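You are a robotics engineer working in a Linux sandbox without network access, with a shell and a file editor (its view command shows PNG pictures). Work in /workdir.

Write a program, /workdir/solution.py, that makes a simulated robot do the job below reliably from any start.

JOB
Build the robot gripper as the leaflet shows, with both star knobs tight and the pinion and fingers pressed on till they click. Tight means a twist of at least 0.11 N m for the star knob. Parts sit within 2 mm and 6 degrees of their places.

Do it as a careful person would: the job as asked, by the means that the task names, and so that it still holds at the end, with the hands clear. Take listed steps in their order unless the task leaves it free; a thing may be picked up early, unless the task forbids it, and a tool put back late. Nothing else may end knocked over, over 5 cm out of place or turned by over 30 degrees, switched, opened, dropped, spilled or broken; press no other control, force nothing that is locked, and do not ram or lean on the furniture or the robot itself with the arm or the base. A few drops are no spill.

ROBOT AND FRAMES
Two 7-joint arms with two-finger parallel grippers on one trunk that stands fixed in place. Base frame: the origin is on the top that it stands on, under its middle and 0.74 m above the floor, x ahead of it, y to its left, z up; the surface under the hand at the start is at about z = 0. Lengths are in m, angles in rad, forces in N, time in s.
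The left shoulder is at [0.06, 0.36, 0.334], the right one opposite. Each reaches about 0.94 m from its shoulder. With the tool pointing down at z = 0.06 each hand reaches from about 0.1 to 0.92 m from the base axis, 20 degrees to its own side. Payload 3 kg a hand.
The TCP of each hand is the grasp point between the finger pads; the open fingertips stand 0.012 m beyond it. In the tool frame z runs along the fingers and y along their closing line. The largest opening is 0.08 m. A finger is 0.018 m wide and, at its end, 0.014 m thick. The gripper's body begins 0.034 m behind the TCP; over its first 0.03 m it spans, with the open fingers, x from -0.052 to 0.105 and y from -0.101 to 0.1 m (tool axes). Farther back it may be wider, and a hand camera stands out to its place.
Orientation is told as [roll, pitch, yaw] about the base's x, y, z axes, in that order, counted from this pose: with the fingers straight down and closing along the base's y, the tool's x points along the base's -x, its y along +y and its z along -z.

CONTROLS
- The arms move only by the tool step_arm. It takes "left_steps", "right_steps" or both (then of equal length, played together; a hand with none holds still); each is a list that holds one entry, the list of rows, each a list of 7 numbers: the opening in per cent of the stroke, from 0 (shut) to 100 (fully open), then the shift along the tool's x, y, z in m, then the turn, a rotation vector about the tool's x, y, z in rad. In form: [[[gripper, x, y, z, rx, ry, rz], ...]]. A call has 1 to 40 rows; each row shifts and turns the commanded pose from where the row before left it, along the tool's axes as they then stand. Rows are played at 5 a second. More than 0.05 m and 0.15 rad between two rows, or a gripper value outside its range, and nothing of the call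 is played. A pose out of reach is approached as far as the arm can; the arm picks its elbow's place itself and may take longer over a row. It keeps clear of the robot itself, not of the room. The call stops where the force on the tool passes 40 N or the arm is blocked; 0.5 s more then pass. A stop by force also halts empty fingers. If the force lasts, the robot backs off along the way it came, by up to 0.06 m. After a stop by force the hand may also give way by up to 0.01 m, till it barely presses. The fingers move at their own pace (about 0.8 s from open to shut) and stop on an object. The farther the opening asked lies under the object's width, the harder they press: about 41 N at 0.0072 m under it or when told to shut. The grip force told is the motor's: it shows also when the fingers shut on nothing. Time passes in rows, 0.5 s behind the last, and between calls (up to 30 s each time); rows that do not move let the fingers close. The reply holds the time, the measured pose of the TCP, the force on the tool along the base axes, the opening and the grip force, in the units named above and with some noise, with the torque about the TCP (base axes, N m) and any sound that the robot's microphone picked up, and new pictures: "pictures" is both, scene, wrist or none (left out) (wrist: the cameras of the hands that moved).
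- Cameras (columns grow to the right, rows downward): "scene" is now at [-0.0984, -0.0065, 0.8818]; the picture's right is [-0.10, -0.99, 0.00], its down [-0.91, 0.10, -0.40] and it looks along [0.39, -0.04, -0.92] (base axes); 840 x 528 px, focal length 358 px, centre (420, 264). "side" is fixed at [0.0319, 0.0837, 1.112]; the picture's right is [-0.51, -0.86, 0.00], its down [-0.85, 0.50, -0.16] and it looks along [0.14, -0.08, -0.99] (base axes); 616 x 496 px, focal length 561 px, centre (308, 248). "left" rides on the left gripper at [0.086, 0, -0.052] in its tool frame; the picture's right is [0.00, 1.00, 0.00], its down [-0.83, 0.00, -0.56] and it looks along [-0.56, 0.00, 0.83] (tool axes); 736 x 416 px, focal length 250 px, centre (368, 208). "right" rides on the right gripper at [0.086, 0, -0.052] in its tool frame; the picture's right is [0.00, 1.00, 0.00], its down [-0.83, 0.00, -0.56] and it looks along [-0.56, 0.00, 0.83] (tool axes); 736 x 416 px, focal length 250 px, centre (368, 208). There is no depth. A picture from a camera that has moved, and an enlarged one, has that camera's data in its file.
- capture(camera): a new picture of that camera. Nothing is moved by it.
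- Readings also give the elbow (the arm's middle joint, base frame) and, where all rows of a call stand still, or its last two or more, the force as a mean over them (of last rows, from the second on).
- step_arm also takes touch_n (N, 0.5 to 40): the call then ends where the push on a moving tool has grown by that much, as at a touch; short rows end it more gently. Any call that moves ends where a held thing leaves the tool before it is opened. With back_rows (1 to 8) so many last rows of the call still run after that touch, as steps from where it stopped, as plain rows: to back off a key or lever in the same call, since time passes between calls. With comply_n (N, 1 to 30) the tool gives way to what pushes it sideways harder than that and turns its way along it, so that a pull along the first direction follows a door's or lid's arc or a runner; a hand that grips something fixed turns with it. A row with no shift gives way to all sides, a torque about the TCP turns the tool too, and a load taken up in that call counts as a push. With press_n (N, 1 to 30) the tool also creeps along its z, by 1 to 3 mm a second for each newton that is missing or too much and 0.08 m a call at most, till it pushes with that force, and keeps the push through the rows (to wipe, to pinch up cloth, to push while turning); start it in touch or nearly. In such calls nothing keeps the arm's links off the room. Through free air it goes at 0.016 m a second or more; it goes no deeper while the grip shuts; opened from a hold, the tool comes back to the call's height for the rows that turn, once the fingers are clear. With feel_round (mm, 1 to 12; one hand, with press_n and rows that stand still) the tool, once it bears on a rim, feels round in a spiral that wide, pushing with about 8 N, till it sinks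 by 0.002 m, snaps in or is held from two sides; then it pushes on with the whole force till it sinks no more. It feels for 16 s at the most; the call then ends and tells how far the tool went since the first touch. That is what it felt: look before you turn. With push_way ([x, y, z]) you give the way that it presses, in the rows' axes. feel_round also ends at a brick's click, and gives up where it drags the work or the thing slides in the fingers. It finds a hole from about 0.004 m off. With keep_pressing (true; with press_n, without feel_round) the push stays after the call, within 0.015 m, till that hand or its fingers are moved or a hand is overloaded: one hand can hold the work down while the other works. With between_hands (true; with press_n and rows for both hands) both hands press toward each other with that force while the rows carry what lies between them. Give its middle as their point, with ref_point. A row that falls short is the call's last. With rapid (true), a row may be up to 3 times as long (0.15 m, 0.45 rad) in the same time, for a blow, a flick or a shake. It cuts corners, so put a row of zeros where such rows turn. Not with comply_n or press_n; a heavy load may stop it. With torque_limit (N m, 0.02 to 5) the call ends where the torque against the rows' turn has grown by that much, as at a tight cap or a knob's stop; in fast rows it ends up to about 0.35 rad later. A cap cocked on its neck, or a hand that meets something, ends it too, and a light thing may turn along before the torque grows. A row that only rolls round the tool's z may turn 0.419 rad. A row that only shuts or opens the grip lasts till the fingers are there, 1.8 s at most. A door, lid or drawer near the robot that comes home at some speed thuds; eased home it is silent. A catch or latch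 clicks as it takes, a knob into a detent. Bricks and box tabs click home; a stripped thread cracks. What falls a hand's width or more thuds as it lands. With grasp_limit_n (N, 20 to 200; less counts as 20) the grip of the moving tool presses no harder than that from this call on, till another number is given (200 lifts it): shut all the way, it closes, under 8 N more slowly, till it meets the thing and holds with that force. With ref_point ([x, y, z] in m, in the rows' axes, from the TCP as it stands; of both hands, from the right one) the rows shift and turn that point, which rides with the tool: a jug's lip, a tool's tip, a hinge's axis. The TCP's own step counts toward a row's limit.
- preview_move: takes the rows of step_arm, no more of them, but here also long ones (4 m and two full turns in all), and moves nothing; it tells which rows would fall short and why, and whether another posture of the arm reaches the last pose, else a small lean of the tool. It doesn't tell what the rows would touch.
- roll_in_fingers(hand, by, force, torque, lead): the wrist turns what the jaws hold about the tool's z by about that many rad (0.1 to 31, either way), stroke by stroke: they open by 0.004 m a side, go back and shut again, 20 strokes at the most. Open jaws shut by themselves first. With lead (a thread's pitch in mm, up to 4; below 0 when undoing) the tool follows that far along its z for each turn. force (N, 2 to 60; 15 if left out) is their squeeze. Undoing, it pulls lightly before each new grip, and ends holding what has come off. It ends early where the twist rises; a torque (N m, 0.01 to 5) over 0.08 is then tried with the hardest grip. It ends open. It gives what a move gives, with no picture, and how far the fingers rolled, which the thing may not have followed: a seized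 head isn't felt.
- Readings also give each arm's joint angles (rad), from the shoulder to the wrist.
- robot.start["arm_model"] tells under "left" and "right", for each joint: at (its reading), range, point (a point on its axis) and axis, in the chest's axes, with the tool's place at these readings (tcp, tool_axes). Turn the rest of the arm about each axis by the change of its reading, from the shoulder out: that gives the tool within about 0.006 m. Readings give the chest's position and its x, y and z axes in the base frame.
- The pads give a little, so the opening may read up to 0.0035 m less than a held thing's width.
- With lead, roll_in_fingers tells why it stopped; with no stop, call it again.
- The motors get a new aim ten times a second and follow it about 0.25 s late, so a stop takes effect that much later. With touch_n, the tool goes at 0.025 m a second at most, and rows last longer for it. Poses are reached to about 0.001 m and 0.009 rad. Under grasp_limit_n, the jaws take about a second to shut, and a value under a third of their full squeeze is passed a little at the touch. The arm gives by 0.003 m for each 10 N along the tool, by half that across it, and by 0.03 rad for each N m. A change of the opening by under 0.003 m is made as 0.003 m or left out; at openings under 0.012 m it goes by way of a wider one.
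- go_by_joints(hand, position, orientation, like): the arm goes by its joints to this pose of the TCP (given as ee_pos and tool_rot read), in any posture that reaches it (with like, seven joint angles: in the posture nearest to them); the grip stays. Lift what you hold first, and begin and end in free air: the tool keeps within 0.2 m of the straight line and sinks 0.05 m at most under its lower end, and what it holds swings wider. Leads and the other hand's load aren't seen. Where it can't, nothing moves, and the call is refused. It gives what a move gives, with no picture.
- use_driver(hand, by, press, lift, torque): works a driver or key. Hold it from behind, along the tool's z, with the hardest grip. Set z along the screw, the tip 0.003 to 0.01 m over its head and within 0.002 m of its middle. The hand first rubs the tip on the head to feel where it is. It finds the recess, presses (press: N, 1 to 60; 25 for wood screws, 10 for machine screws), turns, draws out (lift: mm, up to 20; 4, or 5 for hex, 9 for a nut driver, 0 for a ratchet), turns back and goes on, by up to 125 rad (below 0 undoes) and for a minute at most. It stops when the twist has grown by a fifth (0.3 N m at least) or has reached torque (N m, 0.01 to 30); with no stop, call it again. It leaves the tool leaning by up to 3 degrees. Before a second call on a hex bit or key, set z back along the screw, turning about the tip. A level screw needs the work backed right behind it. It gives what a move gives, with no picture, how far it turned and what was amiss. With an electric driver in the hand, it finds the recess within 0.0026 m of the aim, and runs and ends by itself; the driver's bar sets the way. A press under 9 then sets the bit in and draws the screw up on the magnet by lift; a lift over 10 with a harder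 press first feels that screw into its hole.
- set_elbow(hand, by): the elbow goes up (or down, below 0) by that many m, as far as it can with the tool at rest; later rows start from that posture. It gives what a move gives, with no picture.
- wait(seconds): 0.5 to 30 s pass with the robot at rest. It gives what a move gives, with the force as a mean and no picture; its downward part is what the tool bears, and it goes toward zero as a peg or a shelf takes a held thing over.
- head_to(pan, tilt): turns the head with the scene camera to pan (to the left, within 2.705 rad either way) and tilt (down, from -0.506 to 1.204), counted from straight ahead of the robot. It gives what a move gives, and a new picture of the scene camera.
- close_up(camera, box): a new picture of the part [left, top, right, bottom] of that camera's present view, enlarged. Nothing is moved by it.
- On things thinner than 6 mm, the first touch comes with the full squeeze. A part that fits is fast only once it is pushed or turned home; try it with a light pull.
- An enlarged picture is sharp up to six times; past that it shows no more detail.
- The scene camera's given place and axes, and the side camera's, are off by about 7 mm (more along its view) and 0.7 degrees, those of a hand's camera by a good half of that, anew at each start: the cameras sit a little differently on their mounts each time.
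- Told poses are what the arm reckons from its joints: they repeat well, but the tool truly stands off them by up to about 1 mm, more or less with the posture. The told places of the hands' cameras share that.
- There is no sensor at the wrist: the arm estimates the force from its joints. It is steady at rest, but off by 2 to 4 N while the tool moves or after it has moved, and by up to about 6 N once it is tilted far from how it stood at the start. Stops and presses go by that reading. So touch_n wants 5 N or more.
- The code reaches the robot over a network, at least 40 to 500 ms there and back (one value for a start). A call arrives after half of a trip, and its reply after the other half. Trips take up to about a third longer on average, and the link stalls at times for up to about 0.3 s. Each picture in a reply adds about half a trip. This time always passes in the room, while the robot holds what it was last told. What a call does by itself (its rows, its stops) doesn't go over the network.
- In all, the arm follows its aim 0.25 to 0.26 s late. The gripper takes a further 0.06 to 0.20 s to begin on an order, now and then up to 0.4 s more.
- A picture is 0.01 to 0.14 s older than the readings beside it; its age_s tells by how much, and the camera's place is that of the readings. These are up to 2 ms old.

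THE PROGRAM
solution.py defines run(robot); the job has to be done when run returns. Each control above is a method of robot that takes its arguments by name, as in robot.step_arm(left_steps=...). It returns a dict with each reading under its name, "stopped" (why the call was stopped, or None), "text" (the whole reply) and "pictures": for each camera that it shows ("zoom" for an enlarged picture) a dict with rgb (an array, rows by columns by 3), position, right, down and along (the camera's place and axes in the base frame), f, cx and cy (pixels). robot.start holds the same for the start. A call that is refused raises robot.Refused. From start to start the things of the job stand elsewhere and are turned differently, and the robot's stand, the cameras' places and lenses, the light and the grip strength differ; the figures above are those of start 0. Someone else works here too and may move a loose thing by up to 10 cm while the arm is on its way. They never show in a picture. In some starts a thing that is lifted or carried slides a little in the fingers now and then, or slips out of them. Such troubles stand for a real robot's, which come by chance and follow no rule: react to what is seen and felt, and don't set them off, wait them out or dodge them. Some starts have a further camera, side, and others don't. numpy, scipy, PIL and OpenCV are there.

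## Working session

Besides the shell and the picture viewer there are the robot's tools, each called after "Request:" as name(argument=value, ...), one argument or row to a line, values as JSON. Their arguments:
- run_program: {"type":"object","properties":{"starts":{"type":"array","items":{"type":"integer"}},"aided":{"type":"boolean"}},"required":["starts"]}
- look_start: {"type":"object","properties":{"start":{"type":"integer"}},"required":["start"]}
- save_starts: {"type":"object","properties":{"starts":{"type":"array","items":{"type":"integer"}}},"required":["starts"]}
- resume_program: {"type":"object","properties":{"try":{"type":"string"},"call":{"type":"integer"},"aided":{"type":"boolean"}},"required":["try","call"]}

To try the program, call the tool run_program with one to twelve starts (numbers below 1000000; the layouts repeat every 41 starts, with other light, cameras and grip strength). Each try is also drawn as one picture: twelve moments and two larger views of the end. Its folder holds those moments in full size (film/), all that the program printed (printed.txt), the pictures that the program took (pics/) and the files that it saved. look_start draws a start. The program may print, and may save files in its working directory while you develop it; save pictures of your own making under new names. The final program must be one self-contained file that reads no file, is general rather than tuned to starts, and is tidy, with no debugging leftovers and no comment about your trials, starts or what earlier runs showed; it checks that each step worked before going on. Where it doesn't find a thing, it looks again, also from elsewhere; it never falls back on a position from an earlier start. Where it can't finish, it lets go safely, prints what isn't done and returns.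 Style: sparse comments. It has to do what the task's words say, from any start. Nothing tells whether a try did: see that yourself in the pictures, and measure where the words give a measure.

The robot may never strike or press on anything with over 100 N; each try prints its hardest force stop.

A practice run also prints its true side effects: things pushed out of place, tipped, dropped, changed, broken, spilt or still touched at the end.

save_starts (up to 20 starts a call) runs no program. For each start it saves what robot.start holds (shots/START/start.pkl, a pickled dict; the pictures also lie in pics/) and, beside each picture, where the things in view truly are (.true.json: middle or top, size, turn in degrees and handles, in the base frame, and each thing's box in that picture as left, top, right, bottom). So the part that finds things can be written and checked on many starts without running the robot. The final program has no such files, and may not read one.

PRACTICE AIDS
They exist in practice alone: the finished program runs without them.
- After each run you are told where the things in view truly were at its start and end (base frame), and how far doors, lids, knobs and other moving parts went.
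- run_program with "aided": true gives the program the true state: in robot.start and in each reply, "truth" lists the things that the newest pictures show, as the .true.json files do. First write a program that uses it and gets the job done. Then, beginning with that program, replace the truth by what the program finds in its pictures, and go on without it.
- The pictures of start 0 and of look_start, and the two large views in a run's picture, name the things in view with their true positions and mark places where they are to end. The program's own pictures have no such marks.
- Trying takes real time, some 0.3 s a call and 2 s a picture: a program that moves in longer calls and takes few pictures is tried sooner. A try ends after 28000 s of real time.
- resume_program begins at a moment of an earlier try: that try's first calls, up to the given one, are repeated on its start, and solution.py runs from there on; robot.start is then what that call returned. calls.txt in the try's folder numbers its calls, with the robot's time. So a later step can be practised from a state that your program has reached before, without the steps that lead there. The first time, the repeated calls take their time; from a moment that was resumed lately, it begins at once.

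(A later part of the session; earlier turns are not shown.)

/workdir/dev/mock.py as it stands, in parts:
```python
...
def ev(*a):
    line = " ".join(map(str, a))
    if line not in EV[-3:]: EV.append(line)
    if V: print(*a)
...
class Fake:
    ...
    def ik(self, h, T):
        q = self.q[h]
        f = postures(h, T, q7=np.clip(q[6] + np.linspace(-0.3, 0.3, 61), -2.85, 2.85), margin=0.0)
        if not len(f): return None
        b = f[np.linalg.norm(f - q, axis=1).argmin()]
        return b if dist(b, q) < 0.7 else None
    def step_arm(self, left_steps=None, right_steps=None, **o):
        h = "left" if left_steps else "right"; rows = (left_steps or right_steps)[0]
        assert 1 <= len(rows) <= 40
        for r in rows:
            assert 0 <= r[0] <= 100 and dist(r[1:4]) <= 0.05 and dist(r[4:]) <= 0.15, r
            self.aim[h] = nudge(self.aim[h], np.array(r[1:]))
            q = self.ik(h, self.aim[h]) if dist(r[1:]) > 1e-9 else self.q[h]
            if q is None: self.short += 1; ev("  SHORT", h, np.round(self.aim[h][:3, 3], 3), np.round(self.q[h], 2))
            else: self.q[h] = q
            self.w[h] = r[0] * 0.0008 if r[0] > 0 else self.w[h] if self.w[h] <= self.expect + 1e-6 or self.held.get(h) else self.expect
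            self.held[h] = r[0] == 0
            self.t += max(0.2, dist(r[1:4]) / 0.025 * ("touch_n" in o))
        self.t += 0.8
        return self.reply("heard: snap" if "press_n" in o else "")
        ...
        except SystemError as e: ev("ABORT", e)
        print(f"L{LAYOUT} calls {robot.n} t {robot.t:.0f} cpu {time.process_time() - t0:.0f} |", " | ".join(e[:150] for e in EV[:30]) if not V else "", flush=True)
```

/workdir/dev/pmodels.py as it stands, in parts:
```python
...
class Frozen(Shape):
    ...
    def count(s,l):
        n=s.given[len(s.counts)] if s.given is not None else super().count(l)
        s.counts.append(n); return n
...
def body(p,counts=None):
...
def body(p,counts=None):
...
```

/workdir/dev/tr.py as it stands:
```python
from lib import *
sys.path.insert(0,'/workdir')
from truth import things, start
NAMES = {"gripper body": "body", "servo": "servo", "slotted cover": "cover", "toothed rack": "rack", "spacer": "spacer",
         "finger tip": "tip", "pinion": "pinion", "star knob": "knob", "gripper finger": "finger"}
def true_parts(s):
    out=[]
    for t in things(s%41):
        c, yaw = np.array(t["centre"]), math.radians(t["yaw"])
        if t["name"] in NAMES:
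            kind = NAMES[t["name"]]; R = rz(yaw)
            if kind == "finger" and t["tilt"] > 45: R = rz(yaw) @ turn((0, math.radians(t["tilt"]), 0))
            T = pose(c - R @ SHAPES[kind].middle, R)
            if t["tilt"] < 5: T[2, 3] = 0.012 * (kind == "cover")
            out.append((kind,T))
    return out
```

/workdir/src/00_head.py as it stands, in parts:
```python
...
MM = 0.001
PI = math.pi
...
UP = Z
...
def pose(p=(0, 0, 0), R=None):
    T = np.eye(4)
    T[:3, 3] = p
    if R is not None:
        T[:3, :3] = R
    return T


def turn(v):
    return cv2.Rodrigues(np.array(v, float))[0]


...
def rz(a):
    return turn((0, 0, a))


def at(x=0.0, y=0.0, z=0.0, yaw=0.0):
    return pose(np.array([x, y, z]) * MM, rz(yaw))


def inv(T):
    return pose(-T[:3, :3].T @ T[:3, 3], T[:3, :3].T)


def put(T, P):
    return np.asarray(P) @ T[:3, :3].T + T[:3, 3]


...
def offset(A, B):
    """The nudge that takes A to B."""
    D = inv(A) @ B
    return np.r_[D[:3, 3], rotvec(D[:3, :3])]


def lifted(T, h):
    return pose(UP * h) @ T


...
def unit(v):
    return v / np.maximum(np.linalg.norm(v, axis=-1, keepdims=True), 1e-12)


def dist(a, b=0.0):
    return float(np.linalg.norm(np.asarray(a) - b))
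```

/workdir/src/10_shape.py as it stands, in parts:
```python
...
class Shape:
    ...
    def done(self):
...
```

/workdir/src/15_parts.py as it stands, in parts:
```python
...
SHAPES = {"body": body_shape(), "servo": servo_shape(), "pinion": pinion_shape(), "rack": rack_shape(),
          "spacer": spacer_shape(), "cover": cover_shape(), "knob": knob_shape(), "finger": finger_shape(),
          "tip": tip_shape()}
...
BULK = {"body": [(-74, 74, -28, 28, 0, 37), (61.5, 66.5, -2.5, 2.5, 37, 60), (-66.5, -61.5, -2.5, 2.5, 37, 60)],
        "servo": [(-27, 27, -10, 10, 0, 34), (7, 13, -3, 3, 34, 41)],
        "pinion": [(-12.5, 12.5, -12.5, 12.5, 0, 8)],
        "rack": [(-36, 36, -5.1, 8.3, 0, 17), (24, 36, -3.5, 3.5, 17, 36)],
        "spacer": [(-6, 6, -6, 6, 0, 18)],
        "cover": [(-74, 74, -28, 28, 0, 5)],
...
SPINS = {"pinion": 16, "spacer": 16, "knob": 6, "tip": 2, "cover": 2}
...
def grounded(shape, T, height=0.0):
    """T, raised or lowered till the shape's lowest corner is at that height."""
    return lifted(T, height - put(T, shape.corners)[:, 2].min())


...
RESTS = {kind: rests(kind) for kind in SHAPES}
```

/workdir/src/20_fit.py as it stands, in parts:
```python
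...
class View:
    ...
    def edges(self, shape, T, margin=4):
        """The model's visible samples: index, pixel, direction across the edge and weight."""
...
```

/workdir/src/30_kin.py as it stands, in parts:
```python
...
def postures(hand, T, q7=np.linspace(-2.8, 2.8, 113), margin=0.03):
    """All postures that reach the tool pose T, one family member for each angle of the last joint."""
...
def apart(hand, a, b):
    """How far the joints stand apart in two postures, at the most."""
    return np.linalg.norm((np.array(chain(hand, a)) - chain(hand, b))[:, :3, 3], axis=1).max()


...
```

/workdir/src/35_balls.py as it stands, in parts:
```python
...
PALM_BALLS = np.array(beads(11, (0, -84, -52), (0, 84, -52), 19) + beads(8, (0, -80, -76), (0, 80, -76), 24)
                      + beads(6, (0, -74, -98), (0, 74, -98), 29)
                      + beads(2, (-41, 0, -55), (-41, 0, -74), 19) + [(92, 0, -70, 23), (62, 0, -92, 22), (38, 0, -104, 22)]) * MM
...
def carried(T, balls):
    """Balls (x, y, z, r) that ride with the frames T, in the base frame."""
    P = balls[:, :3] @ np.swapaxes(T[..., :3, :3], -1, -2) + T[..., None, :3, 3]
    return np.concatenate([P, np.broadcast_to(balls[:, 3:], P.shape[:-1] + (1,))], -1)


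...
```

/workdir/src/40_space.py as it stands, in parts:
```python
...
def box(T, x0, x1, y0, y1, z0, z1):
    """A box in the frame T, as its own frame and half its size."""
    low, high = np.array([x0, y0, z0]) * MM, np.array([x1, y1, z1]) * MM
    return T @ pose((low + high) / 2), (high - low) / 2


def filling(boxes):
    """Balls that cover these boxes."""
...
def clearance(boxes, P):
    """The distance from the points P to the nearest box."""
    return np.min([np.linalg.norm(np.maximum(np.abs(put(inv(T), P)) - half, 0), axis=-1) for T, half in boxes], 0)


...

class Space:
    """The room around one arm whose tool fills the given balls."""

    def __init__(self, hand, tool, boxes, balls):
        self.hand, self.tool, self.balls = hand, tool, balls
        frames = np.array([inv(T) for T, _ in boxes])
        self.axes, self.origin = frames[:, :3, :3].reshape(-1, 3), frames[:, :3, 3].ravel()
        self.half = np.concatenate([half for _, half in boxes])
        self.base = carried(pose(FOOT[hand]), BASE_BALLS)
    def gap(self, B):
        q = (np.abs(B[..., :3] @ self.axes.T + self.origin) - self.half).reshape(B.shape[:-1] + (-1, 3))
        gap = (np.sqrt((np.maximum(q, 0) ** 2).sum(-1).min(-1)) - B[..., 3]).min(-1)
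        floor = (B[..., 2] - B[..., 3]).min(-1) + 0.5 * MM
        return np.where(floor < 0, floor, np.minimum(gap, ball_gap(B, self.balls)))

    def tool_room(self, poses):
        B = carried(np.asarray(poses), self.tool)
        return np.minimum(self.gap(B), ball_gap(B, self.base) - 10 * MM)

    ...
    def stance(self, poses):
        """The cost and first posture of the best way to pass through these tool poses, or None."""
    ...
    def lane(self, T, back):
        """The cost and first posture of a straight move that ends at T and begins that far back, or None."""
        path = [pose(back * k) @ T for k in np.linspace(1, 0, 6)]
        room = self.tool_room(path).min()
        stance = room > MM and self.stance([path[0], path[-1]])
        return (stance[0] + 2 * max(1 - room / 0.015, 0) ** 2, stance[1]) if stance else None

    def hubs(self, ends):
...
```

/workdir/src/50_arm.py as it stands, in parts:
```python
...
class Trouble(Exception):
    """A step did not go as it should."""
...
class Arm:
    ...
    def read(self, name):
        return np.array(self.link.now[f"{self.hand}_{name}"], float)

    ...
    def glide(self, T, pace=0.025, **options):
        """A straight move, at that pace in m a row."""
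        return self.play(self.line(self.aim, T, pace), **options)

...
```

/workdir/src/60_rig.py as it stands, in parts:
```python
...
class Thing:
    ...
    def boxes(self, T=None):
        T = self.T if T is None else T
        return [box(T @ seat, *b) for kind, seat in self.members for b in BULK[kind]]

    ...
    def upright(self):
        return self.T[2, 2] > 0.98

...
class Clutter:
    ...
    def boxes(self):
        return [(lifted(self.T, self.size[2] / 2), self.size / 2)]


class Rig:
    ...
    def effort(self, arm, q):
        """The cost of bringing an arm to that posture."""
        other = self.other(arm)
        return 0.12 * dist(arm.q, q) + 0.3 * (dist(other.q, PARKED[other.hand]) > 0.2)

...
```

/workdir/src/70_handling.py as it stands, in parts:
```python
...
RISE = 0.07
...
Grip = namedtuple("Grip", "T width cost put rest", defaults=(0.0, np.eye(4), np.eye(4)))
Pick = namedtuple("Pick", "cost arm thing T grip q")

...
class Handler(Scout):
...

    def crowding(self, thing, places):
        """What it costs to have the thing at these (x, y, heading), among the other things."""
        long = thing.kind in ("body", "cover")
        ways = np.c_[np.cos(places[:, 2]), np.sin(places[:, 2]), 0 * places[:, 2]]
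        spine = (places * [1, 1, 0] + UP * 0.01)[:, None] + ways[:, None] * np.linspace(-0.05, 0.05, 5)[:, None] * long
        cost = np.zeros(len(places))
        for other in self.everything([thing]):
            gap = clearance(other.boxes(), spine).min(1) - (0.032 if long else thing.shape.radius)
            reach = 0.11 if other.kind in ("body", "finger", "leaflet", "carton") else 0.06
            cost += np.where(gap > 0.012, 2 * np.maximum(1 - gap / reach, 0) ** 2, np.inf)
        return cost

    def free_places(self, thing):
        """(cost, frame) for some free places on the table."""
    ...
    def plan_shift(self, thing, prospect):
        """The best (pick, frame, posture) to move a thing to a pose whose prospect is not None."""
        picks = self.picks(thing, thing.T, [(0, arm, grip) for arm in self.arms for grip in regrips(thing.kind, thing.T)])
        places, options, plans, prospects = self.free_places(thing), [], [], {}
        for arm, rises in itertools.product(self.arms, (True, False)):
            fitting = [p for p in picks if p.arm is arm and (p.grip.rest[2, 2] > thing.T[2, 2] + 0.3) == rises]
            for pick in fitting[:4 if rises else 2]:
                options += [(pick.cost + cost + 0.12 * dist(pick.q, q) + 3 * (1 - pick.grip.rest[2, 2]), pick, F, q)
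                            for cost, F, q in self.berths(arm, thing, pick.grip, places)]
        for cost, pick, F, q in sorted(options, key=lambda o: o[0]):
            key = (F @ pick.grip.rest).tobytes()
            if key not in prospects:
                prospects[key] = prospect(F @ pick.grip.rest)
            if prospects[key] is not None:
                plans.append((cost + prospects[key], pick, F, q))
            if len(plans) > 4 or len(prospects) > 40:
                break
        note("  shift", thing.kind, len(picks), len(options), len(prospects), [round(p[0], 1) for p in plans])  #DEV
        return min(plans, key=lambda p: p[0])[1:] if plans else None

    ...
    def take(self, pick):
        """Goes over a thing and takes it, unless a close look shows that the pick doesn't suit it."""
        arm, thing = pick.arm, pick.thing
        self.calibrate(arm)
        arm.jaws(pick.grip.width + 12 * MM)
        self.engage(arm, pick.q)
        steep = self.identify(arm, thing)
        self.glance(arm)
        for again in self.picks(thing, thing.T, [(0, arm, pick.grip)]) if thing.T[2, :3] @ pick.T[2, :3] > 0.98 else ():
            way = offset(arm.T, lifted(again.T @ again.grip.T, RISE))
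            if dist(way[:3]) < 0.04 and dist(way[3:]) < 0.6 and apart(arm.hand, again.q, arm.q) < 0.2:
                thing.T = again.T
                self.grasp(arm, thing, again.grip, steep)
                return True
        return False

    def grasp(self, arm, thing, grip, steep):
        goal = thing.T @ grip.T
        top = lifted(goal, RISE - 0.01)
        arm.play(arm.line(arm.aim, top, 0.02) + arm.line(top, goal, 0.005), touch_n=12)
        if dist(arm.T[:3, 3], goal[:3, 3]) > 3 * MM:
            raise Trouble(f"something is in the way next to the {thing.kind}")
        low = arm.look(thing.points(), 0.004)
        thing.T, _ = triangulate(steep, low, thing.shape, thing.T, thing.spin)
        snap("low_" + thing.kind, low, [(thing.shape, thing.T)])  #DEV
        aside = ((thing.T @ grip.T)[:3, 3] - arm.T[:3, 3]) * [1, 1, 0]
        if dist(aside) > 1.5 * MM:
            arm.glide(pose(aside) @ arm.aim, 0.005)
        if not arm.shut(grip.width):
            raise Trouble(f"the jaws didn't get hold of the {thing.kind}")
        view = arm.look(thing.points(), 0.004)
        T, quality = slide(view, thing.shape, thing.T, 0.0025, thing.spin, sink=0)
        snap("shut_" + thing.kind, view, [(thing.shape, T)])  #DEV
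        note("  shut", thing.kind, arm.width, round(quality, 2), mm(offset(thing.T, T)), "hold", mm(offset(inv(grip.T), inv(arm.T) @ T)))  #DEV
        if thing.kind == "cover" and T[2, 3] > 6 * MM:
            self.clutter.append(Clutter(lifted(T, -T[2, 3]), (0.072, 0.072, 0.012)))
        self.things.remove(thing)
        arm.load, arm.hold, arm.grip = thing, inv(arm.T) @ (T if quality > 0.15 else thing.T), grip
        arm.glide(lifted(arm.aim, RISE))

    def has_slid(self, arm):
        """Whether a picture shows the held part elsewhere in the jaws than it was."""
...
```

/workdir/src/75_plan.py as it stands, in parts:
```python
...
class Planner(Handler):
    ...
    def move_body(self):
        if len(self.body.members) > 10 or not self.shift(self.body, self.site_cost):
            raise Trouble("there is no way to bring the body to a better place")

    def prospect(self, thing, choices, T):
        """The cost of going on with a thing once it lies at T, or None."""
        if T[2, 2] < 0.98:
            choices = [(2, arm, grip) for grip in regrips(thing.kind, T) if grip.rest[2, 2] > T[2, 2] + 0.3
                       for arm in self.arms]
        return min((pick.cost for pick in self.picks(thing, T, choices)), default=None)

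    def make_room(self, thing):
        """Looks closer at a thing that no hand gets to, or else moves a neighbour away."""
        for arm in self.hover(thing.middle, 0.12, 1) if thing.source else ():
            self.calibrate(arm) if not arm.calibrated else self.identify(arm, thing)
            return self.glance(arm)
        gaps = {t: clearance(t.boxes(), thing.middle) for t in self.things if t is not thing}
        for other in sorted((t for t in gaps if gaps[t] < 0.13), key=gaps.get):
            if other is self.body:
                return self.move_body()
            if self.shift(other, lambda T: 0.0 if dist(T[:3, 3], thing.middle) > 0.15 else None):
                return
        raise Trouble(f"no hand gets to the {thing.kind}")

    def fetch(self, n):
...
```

```bash
cd /workdir && python - <<'E'
def sub(f,a,b):
    s=open(f).read(); assert s.count(a)==1,(f,a,s.count(a)); open(f,'w').write(s.replace(a,b))
s=open('src/70_handling.py').read()
a=s.index('Pick = namedtuple'); b=s.index('    def crowding(')
s=s[:a]+'''Pick = namedtuple("Pick", "cost arm thing T grip back q")

# The point, closing line and width for turning a part over or moving it aside.
PINCHES = {"body": [((x, 0, 35), Y, 56) for x in (0, 25, -25)],
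           "servo": [((0, 0, 24), Y, 20), ((0, 0, 27), X, 54)],
           "pinion": [((0, 0, 4), rz(PI / 16) @ Y, 26.2)],
           "rack": [((0, 0, 9), X, 72), ((30, 0, 31), X, 9), ((30, 0, 31), Y, 7), ((0, 1.6, 9), Y, 13.4), ((-28, 1.6, 9), Y, 13.4)],
           "spacer": [((0, 0, 13.5), Y, 12)],
           "cover": [((x, 0, 10), Y, 56) for x in (0, 25, -25, 50, -50)],
           "knob": [((0, 0, 8.6), X, 21), ((0, 0, 8.6), Y, 18.4)],
           "finger": [((0, 0, 42), Y, 14), ((0, 0, 42), X, 8), ((0, 19, 8), Z, 16), ((0, 9.2, 8), Y, 34.5)],
           "tip": [((0, 0, 14), X, 14.7), ((0, 0, 14), Y, 20.6)]}
LEANS = list(itertools.product((0, 15, -15, 25, -25, 35, -35, 45, -45, 55, -55, 65, -65), (0, 7, -7, 14, -14), [0]))
FLIPS = list(itertools.product(range(-55, 56, 4), [0], (0, 6, 12)))


def pad_height(T, width):
    """How high the jaws' lowest corner is over the table."""
    return T[2, 3] + 12.3 * MM * T[2, 2] - 9.3 * MM * abs(T[2, 0]) - (width / 2 + 0.02) * abs(T[2, 1])


def regrips(kind, T):
    """Grips by which a part that lies as in T can be set down the same way up, or more upright."""
    shape, up, found = SHAPES[kind], T[2, :3], []
    bulk = [box(at(), *b) for b in BULK[kind]]
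    for (point, axis, width), rest in itertools.product(PINCHES[kind], RESTS[kind][kind == "cover":]):
        goal = rest[2, :3]
        plain = up @ goal > 0.98
        if max(abs(axis @ up), abs(axis @ goal)) > 0.3 or not (plain or goal[2] > up[2] + 0.5) or up @ goal < -0.5:
            continue
        rest = pose(-put(rest, shape.middle) * [1, 1, 0]) @ rest
        for (tilt, roll, short), y in itertools.product(np.radians(LEANS if plain else FLIPS), (axis, -axis)):
            z = -turn(y * tilt) @ unit(up - y * (y @ up))
            G = pose(np.array(point) * MM, turn(np.cross(y, up) * roll) @ np.c_[np.cross(y, z), y, z])
            leaning = grounded(shape, rest @ pose(R=turn(y * short * np.sign(np.cross(up, goal) @ y))))
            for S in (T, leaning):
                G[:3, 3] += unit(S[2, :3] - y * (y @ S[2, :3])) * max(1.5 * MM - pad_height(S @ G, width * MM), 0)
            palms = carried(np.array([T @ G, leaning @ G, G]), PALM_BALLS)
            room = (palms[:2, :, 2] - PALM_BALLS[:, 3]).min()
            # Each pad has to meet the part well inside its own edges.
            pads = put(G, [(0, s * (width / 2 - 1) * MM, z * MM) for s in (1, -1) for z in (0, 5, 10)])
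            if (room > 2 * MM and (clearance(bulk, palms[2, :, :3]) > PALM_BALLS[:, 3] + MM).all()
                    and clearance(bulk, pads).reshape(2, 3).min(1).max() < 3 * MM):
                cost = abs(tilt) * plain + 15 * abs(roll) + 6 * short + max(1 - room / 0.01, 0)
                found.append(Grip(G, width * MM, cost + abs(point[0]) / 100 + abs(axis @ X) * 0.3, leaning, rest))
    return found


class Handler(Scout):
    def picks(self, thing, T, choices, enough=8):
        """Some ways to take the thing from the pose T by these (cost, arm, grip), the best first."""
        spins, spaces, options, found = SPINS.get(thing.kind, 1) if abs(T[2, 2]) > 0.98 else 1, {}, [], []
        T = lifted(T, max(-put(T, thing.shape.corners)[:, 2].min(), 0))
        for (cost, arm, grip), spin in itertools.product(choices, range(spins)):
            S = T @ at(yaw=2 * PI * spin / spins)
            G = lifted(S @ grip.T, max(MM - pad_height(S @ grip.T, grip.width), 0))
            spaces.setdefault((arm, grip.width), []).append((cost + grip.cost, S, G, grip))
        for (arm, width), group in spaces.items():
            space = self.space(arm, width + 12 * MM, [thing])
            rooms = space.tool_room([G for _, _, G, _ in group])
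            options += [(cost + tightness(room), arm, space, *rest) for room, (cost, *rest) in zip(rooms, group) if room > MM]
        for _, arm, space, S, G, grip in sorted(options, key=lambda o: o[0])[:40 * enough]:
            if sum(pick.arm is arm for pick in found) < enough:
                for cost, back, q in itertools.islice(self.ways_out(arm, space, thing, S, G), 1):
                    cost += min(c for c, a, g in choices if a is arm and g is grip) + grip.cost + self.effort(arm, q)
                    found.append(Pick(cost, arm, thing, S, grip._replace(T=inv(S) @ G), back, q))
        return sorted(found, key=lambda p: p.cost)

    def ways_out(self, arm, space, thing, T, G):
        """Yields (cost, way, posture) for straight ways up from a grip, from whose end the thing is in view."""
        if not len(postures(arm.hand, G)):
            return
        load = filling(thing.boxes(T))
        for slant in (0, 0.6, -0.6, 1.05, -1.05):
            back = turn(G[:3, 1] * slant) @ UP * (RISE + 0.025 * abs(slant))
            x, y, z = put(inv(pose(back) @ G @ arm.camera), put(T, thing.shape.middle))
            if abs(x) < z and abs(y) < 0.65 * z and space.gap(carried(pose(back), load)) > 0:
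                lane = space.lane(G, back)
                if lane:
                    yield lane[0] + abs(slant), back, lane[1]

'''+s[b:]
open('src/70_handling.py','w').write(s)
sub('src/40_space.py','''        return (stance[0] + 2 * max(1 - room / 0.015, 0) ** 2, stance[1]) if stance else None
''','''        return (stance[0] + tightness(room), stance[1]) if stance else None
''')
sub('src/40_space.py','''class Space:''','''def tightness(room):
    return 2 * max(1 - room / 0.015, 0) ** 2


class Space:''')
sub('src/70_handling.py','''        picks = self.picks(thing, thing.T, [(0, arm, grip) for arm in self.arms for grip in regrips(thing.kind, thing.T)])
        places, options, plans, prospects = self.free_places(thing), [], [], {}
        for arm, rises in itertools.product(self.arms, (True, False)):
            fitting = [p for p in picks if p.arm is arm and (p.grip.rest[2, 2] > thing.T[2, 2] + 0.3) == rises]
            for pick in fitting[:4 if rises else 2]:
''','''        grips, places, options, plans, prospects = regrips(thing.kind, thing.T), self.free_places(thing), [], [], {}
        for arm, rises in itertools.product(self.arms, (True, False)):
            choices = [(0, arm, grip) for grip in grips if (grip.rest[2, 2] > thing.T[2, 2] + 0.3) == rises]
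            for pick in self.picks(thing, thing.T, choices)[:4 if rises else 2]:
''')
sub('src/70_handling.py','len(picks), len(options)','len(grips), len(options)')
sub('src/70_handling.py','''            way = offset(arm.T, lifted(again.T @ again.grip.T, RISE))
''','''            way = offset(arm.T, pose(again.back) @ again.T @ again.grip.T)
''')
sub('src/70_handling.py','''[(0, arm, pick.grip)]) if''','''[(0, arm, pick.grip)], 16) if''')
sub('src/70_handling.py','self.grasp(arm, thing, again.grip, steep)','self.grasp(again, steep)')
sub('src/70_handling.py','''    def grasp(self, arm, thing, grip, steep):
        goal = thing.T @ grip.T
        top = lifted(goal, RISE - 0.01)
''','''    def grasp(self, pick, steep):
        arm, thing, grip = pick.arm, pick.thing, pick.grip
        goal = thing.T @ grip.T
        top = pose(0.85 * pick.back) @ goal
''')
sub('src/70_handling.py','''        arm.glide(lifted(arm.aim, RISE))

    def has_slid''','''        arm.glide(pose(pick.back) @ arm.aim)

    def has_slid''')
sub('src/75_plan.py','''self.picks(thing, T, choices)), default''','''self.picks(thing, T, choices, 2)), default''')
sub('src/75_plan.py','''        gaps = {t: clearance(t.boxes(), thing.middle) for t in self.things if t is not thing}
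        for other in sorted((t for t in gaps if gaps[t] < 0.13), key=gaps.get):
            if other is self.body:
                return self.move_body()
''','''        gaps = {t: clearance(t.boxes(), thing.middle) for t in self.things if t not in (thing, self.body)}
        for other in sorted((t for t in gaps if gaps[t] < 0.13), key=gaps.get):
''')
sub('src/75_plan.py','''        raise Trouble(f"no hand gets to the {thing.kind}")
''','''        if clearance(self.body.boxes(), thing.middle) > 0.13:
            raise Trouble(f"no hand gets to the {thing.kind}")
        self.move_body()
''')
sub('dev/mock.py','''ev("  SHORT", h,''','''V and ev("  SHORT", h,''')
sub('dev/mock.py','''return b if dist(b, q) < 0.7 else None''','''return b if dist(b, q) < 0.7 or apart(h, b, q) < 0.06 else None''')
sub('dev/mock.py','''t {robot.t:.0f} cpu''','''t {robot.t:.0f} short {robot.short} cpu''')
E
cat > dev/allmock.sh <<'E'
cd /workdir
L=${@:-$(seq 0 40)}
echo $L | tr ' ' '\n' | timeout 570 xargs -P2 -n1 python dev/mock.py > /tmp/m0.txt 2>&1
sort -V /tmp/m0.txt | sed 's/Not done.*//; s/shift finger True up/F/g; s/The gripper is built./OK/; s/site \[[^|]*None | //; s/shift //g; s/ True / /g; s/ *0.031//g; s/TROUBLE Trouble/!/g; s/\(\.[0-9][0-9]\)[0-9]\{5,\}/\1/g; s/  */ /g; s/Stopped, since.*/STOP/' | cut -c1-380
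E
bash dev/allmock.sh
```

```text
L0 calls 246 t 436 short 0 cpu 28 | body [0.36 0.16] 4s | site [0.36 0.16] -2.09 0.47 | rack [ 0.38 -0.12] 1s | knob [ 0.36 -0.12] 2s | !('the left arm finds no free way') | STOP
L1 calls 391 t 969 short 0 cpu 22 | body [0.34 0. ] 4s | site [0.34 0.] 1.57 0.47 | servo [0.46 0.18] 2s | F [ 0.26 -0.19] 3s | F [ 0.32 -0.21] 3s | tip [ 0.36 -0.2 ] 2s | OK
L2 calls 395 t 973 short 0 cpu 20 | body [0.28 0. ] 5s | site [0.28 0.] -1.57 0.64 | cover [ 0.46 -0.14] 3s | F [ 0.38 -0.19] 3s | F [ 0.4 -0.17] 4s | OK
L3 calls 61 t 103 short 0 cpu 42 | site [0.308 0.126] -1.1 2.38 | servo [0.42 0.28] 1s | !('the right arm finds no free way') | STOP
L4 calls 365 t 905 short 33 cpu 28 | body [0.26 0. ] 5s | site [0.26 0.] -1.57 0.95 | rack [0.4 0.18] 2s | F [0.41 0.16] 3s | finger [ 0.37 -0.03] 2s | F [ 0.39 -0.04] 3s | !('the right arm finds no free way') | STOP
L5 calls 255 t 581 short 0 cpu 33 | body [0.36 0.06] 3s | site [0.36 0.06] 1.57 1.08 | rack [0.38 0.34] 2s | !('the right arm finds no free way') | STOP
L6 calls 170 t 285 short 0 cpu 8 | body [ 0.3 -0.12] 2s | site [ 0.3 -0.12] 2.09 2.04 | cover False [ 0.38 -0.32] 0s | knob [0.34 0.06] 2s | !('no hand gets to the cover') | STOP
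L7 calls 376 t 952 short 0 cpu 16 | body [0.28 0.08] 4s | site [0.28 0.08] -1.57 1.29 | F [ 0.3 -0.13] 3s | F [ 0.26 -0.13] 4s | OK
L8 calls 368 t 913 short 0 cpu 18 | body [0.26 0.04] 4s | site [0.26 0.04] 1.57 1.08 | F [0.39 0.18] 3s | finger [ 0.28 -0.14] 2s | F [0.41 0.06] 3s | OK
L9 calls 354 t 899 short 0 cpu 16 | site [0.243 0.012] -1.38 1.56 | F [0.28 0.23] 4s | F [ 0.24 -0.21] 4s | OK
L10 calls 386 t 964 short 0 cpu 21 | site [ 0.36 -0.068] 2.08 1.17 | knob [ 0.24 -0.16] 3s | finger [0.27 0.17] 3s | F [ 0.21 -0.12] 5s | F [0.29 0.22] 4s | tip [ 0.24 -0.16] 2s | OK
L11 calls 392 t 964 short 0 cpu 25 | body [0.38 0.1 ] 4s | site [0.38 0.1] -1.57 0.40 | servo [0.2 0.12] 2s | rack [0.2 0.04] 2s | finger [ 0.25 -0.05] 4s | F [0.21 0.08] 4s | F [0.23 0. ] 4s | OK
L12 calls 217 t 397 short 0 cpu 43 | body [ 0.28 -0.06] 4s | site [ 0.28 -0.06] -2.62 1.35 | !('the right arm finds no free way') | STOP
L13 calls 393 t 969 short 33 cpu 32 | body [0.38 0.16] 4s | site [0.38 0.16] -1.57 0.59 | rack [0.2 0.22] 2s | knob [ 0.3 -0.06] 2s | F [ 0.24 -0.07] 4s | F [ 0.24 -0.11] 5s | !('the left arm finds no free way') | STOP
L14 calls 412 t 1013 short 33 cpu 34 | body [0.26 0. ] 6s | site [0.26 0.] -1.57 0.81 | finger [0.36 0.2 ] 4s | F [ 0.2 -0.19] 4s | F [0.37 0.18] 4s | tip [ 0.28 -0.2 ] 2s | !('the left arm finds no free way') | STOP
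L15 calls 232 t 426 short 0 cpu 47 | body [ 0.22 -0.16] 5s | site [ 0.22 -0.16] 3.14 1.00 | rack [0.36 0.16] 2s | !('the right arm finds no free way') | STOP
L16 calls 368 t 932 short 0 cpu 20 | site [ 0.32 -0.05] -1.57 1.27 | F [0.26 0.19] 4s | finger [0.18 0.1 ] 3s | F [0.2 0.13] 5s | OK
L17 calls 22 t 44 short 0 cpu 30 | !("the left hand can't get over the body") | STOP
L18 calls 271 t 749 short 0 cpu 22 | body [0.36 0.12] 3s | site [0.36 0.12] 1.57 0.63 | knob [ 0.32 -0.08] 2s | !('the right arm finds no free way') | STOP
L19 calls 247 t 453 short 0 cpu 21 | body [ 0.24 -0.1 ] 3s | site [ 0.24 -0.1] 2.09 2.97 | rack [0.38 0.26] 2s | !('the left arm finds no free way') | STOP
L20 calls 388 t 954 short 0 cpu 31 | body [0.2 0. ] 8s | site [0.2 0.] 1.57 1.18 | servo [0.24 0.22] 2s | spacer [0.32 0.16] 3s | finger [0.36 0.12] 3s | F [ 0.29 -0.2 ] 5s | F [0.37 0.14] 4s | OK
L21 calls 26 t 52 short 0 cpu 38 | body False [ 0.24 -0.19] 5s | !('there is no way to bring the body to a better place') | body False [ 0.24 -0.19] 4s | site [ 0.241 -0.191] 1.52 None | body False [ 0.24 -0.19] 5s | !('there is no way to bring the body to a better place') | STOP
L22 calls 375 t 928 short 0 cpu 22 | body [0.4 0.2] 4s | site [0.4 0.2] -1.57 0.95 | servo [ 0.2 -0.24] 2s | F [0.25 0.02] 4s | F [ 0.31 -0.08] 4s | OK
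L23 calls 388 t 945 short 0 cpu 27 | body [ 0.3 -0.1] 4s | site [ 0.3 -0.1] -1.05 1.48 | rack [0.36 0.12] 2s | finger [0.35 0.09] 4s | finger [ 0.23 -0.31] 4s | F [0.39 0.16] 4s | OK
L24 calls 170 t 282 short 0 cpu 10 | body [0.2 0.16] 4s | site [0.2 0.16] 3.14 0.95 | cover False [ 0.43 -0.12] 0s | tip [0.36 0.02] 1s | !('no hand gets to the cover') | STOP
L25 calls 356 t 895 short 0 cpu 19 | body [0.4 0.18] 4s | site [0.4 0.18] -1.57 0.47 | F [0.19 0.04] 4s | F [ 0.29 -0.12] 6s | OK
L26 calls 115 t 192 short 0 cpu 2 | missing ['spacer'] | site [0.235 0.212] 1.48 1.28 | ABORT search spacer
L27 calls 258 t 580 short 0 cpu 39 | body [0.2 0.08] 3s | site [0.2 0.08] -0.52 0.91 | knob [ 0.24 -0.16] 2s | !('the right arm finds no free way') | STOP
L28 calls 270 t 611 short 0 cpu 26 | site [0.304 0.157] 1.27 0.86 | servo [0.46 0.3 ] 1s | rack [0.46 0.3 ] 1s | !('the left arm finds no free way') | STOP
L29 calls 410 t 1011 short 0 cpu 22 | body [0.36 0.06] 3s | site [0.36 0.06] -1.57 0.40 | spacer [ 0.32 -0.26] 2s | F [ 0.33 -0.16] 4s | finger [ 0.41 -0.17] 2s | F [0.21 0.08] 4s | OK
L30 calls 387 t 957 short 0 cpu 19 | site [ 0.335 -0.086] -1.57 0.75 | knob [0.36 0.1 ] 2s | finger [0.18 0.06] 2s | F [0.33 0.2 ] 3s | F [0.27 0.12] 4s | OK
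L31 calls 365 t 916 short 0 cpu 16 | body [0.3 0.02] 3s | site [0.3 0.02] 1.57 0.93 | rack [0.28 0.24] 2s | F [ 0.28 -0.21] 3s | F [0.42 0.21] 4s | OK
L32 calls 244 t 561 short 0 cpu 24 | site [0.363 0.178] 0.89 0.40 | rack [0.28 0. ] 2s | rack [0.28 0. ] 1s | !('the left arm finds no free way') | STOP
L33 calls 217 t 386 short 0 cpu 23 | body [0.34 0.26] 5s | site [0.34 0.26] -2.09 0.53 | !('the left arm finds no free way') | STOP
L34 calls 408 t 997 short 0 cpu 24 | body [ 0.32 -0.02] 4s | site [ 0.32 -0.02] 1.57 0.50 | rack [0.26 0.2 ] 2s | finger [ 0.21 -0.23] 3s | F [0.2 0.17] 3s | F [ 0.2 -0.19] 4s | tip [0.4 0.16] 1s | OK
L35 calls 235 t 543 short 0 cpu 39 | body [0.24 0.06] 4s | site [0.24 0.06] -0.52 1.16 | !('the right arm finds no free way') | STOP
L36 calls 393 t 970 short 0 cpu 20 | body [0.26 0.12] 3s | site [0.26 0.12] -1.57 1.84 | F [ 0.29 -0.12] 4s | finger [ 0.33 -0.11] 3s | F [ 0.28 -0.11] 4s | tip [ 0.3 -0.08] 1s | OK
L37 calls 441 t 1056 short 0 cpu 28 | body [ 0.26 -0.08] 3s | site [ 0.26 -0.08] -1.05 2.32 | cover [0.3 0.1] 2s | knob [0.34 0.08] 2s | finger [0.33 0.15] 3s | finger [ 0.37 -0.03] 3s | F [0.2 0.15] 4s | F [0.35 0.04] 4s | tip [0.28 0.12] 2s | OK
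L38 calls 270 t 618 short 0 cpu 28 | body [0.32 0.12] 4s | site [0.32 0.12] 0.0 1.52 | rack [0.36 0.28] 2s | cover [0.46 0.26] 2s | !('the left arm finds no free way') | STOP
L39 calls 251 t 709 short 0 cpu 16 | site [ 0.312 -0.108] 1.47 1.10 | knob [0.46 0. ] 1s | !('the right arm finds no free way') | STOP
L40 calls 351 t 885 short 33 cpu 22 | body [0.38 0.1 ] 3s | site [0.38 0.1] 1.57 0.40 | F [ 0.24 -0.09] 4s | F [ 0.25 -0.06] 3s | !('the left arm finds no free way') | STOP
```

```bash
cd /workdir && ls && wc -l src/*.py dev/*.py | tail -50
```

```text
build.py
dev
mont2.py
montage.py
pics
runs
shots
solution.py
src
start0
truth.py
v
   145 src/50_arm.py
   114 src/60_rig.py
   203 src/65_scout.py
   236 src/70_handling.py
   125 src/75_plan.py
   228 src/80_build.py
    85 src/90_run.py
    39 dev/base.py
    27 dev/diag.py
    48 dev/hooks.py
    34 dev/lib.py
   121 dev/mock.py
   156 dev/pmodels.py
    17 dev/t1.py
    13 dev/t10.py
    18 dev/t11.py
    14 dev/t12.py
    13 dev/t13.py
     7 dev/t14.py
    10 dev/t15.py
    14 dev/t16.py
    17 dev/t17.py
    13 dev/t18.py
    22 dev/t19.py
    23 dev/t2.py
    14 dev/t20.py
    19 dev/t21.py
    10 dev/t22.py
     9 dev/t23.py
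    25 dev/t24.py
     7 dev/t25.py
    10 dev/t26.py
    22 dev/t3.py
    25 dev/t4.py
    23 dev/t5.py
    14 dev/t6.py
    19 dev/t7.py
    10 dev/t8.py
    15 dev/t9.py
    16 dev/tr.py
    30 dev/tri.py
     6 dev/util.py
   175 dev/x0.py
    41 dev/x1.py
    22 dev/x2.py
     7 dev/x3.py
    48 dev/x4.py
     1 dev/x4s.py
    35 dev/x5.py
  3309 total
```

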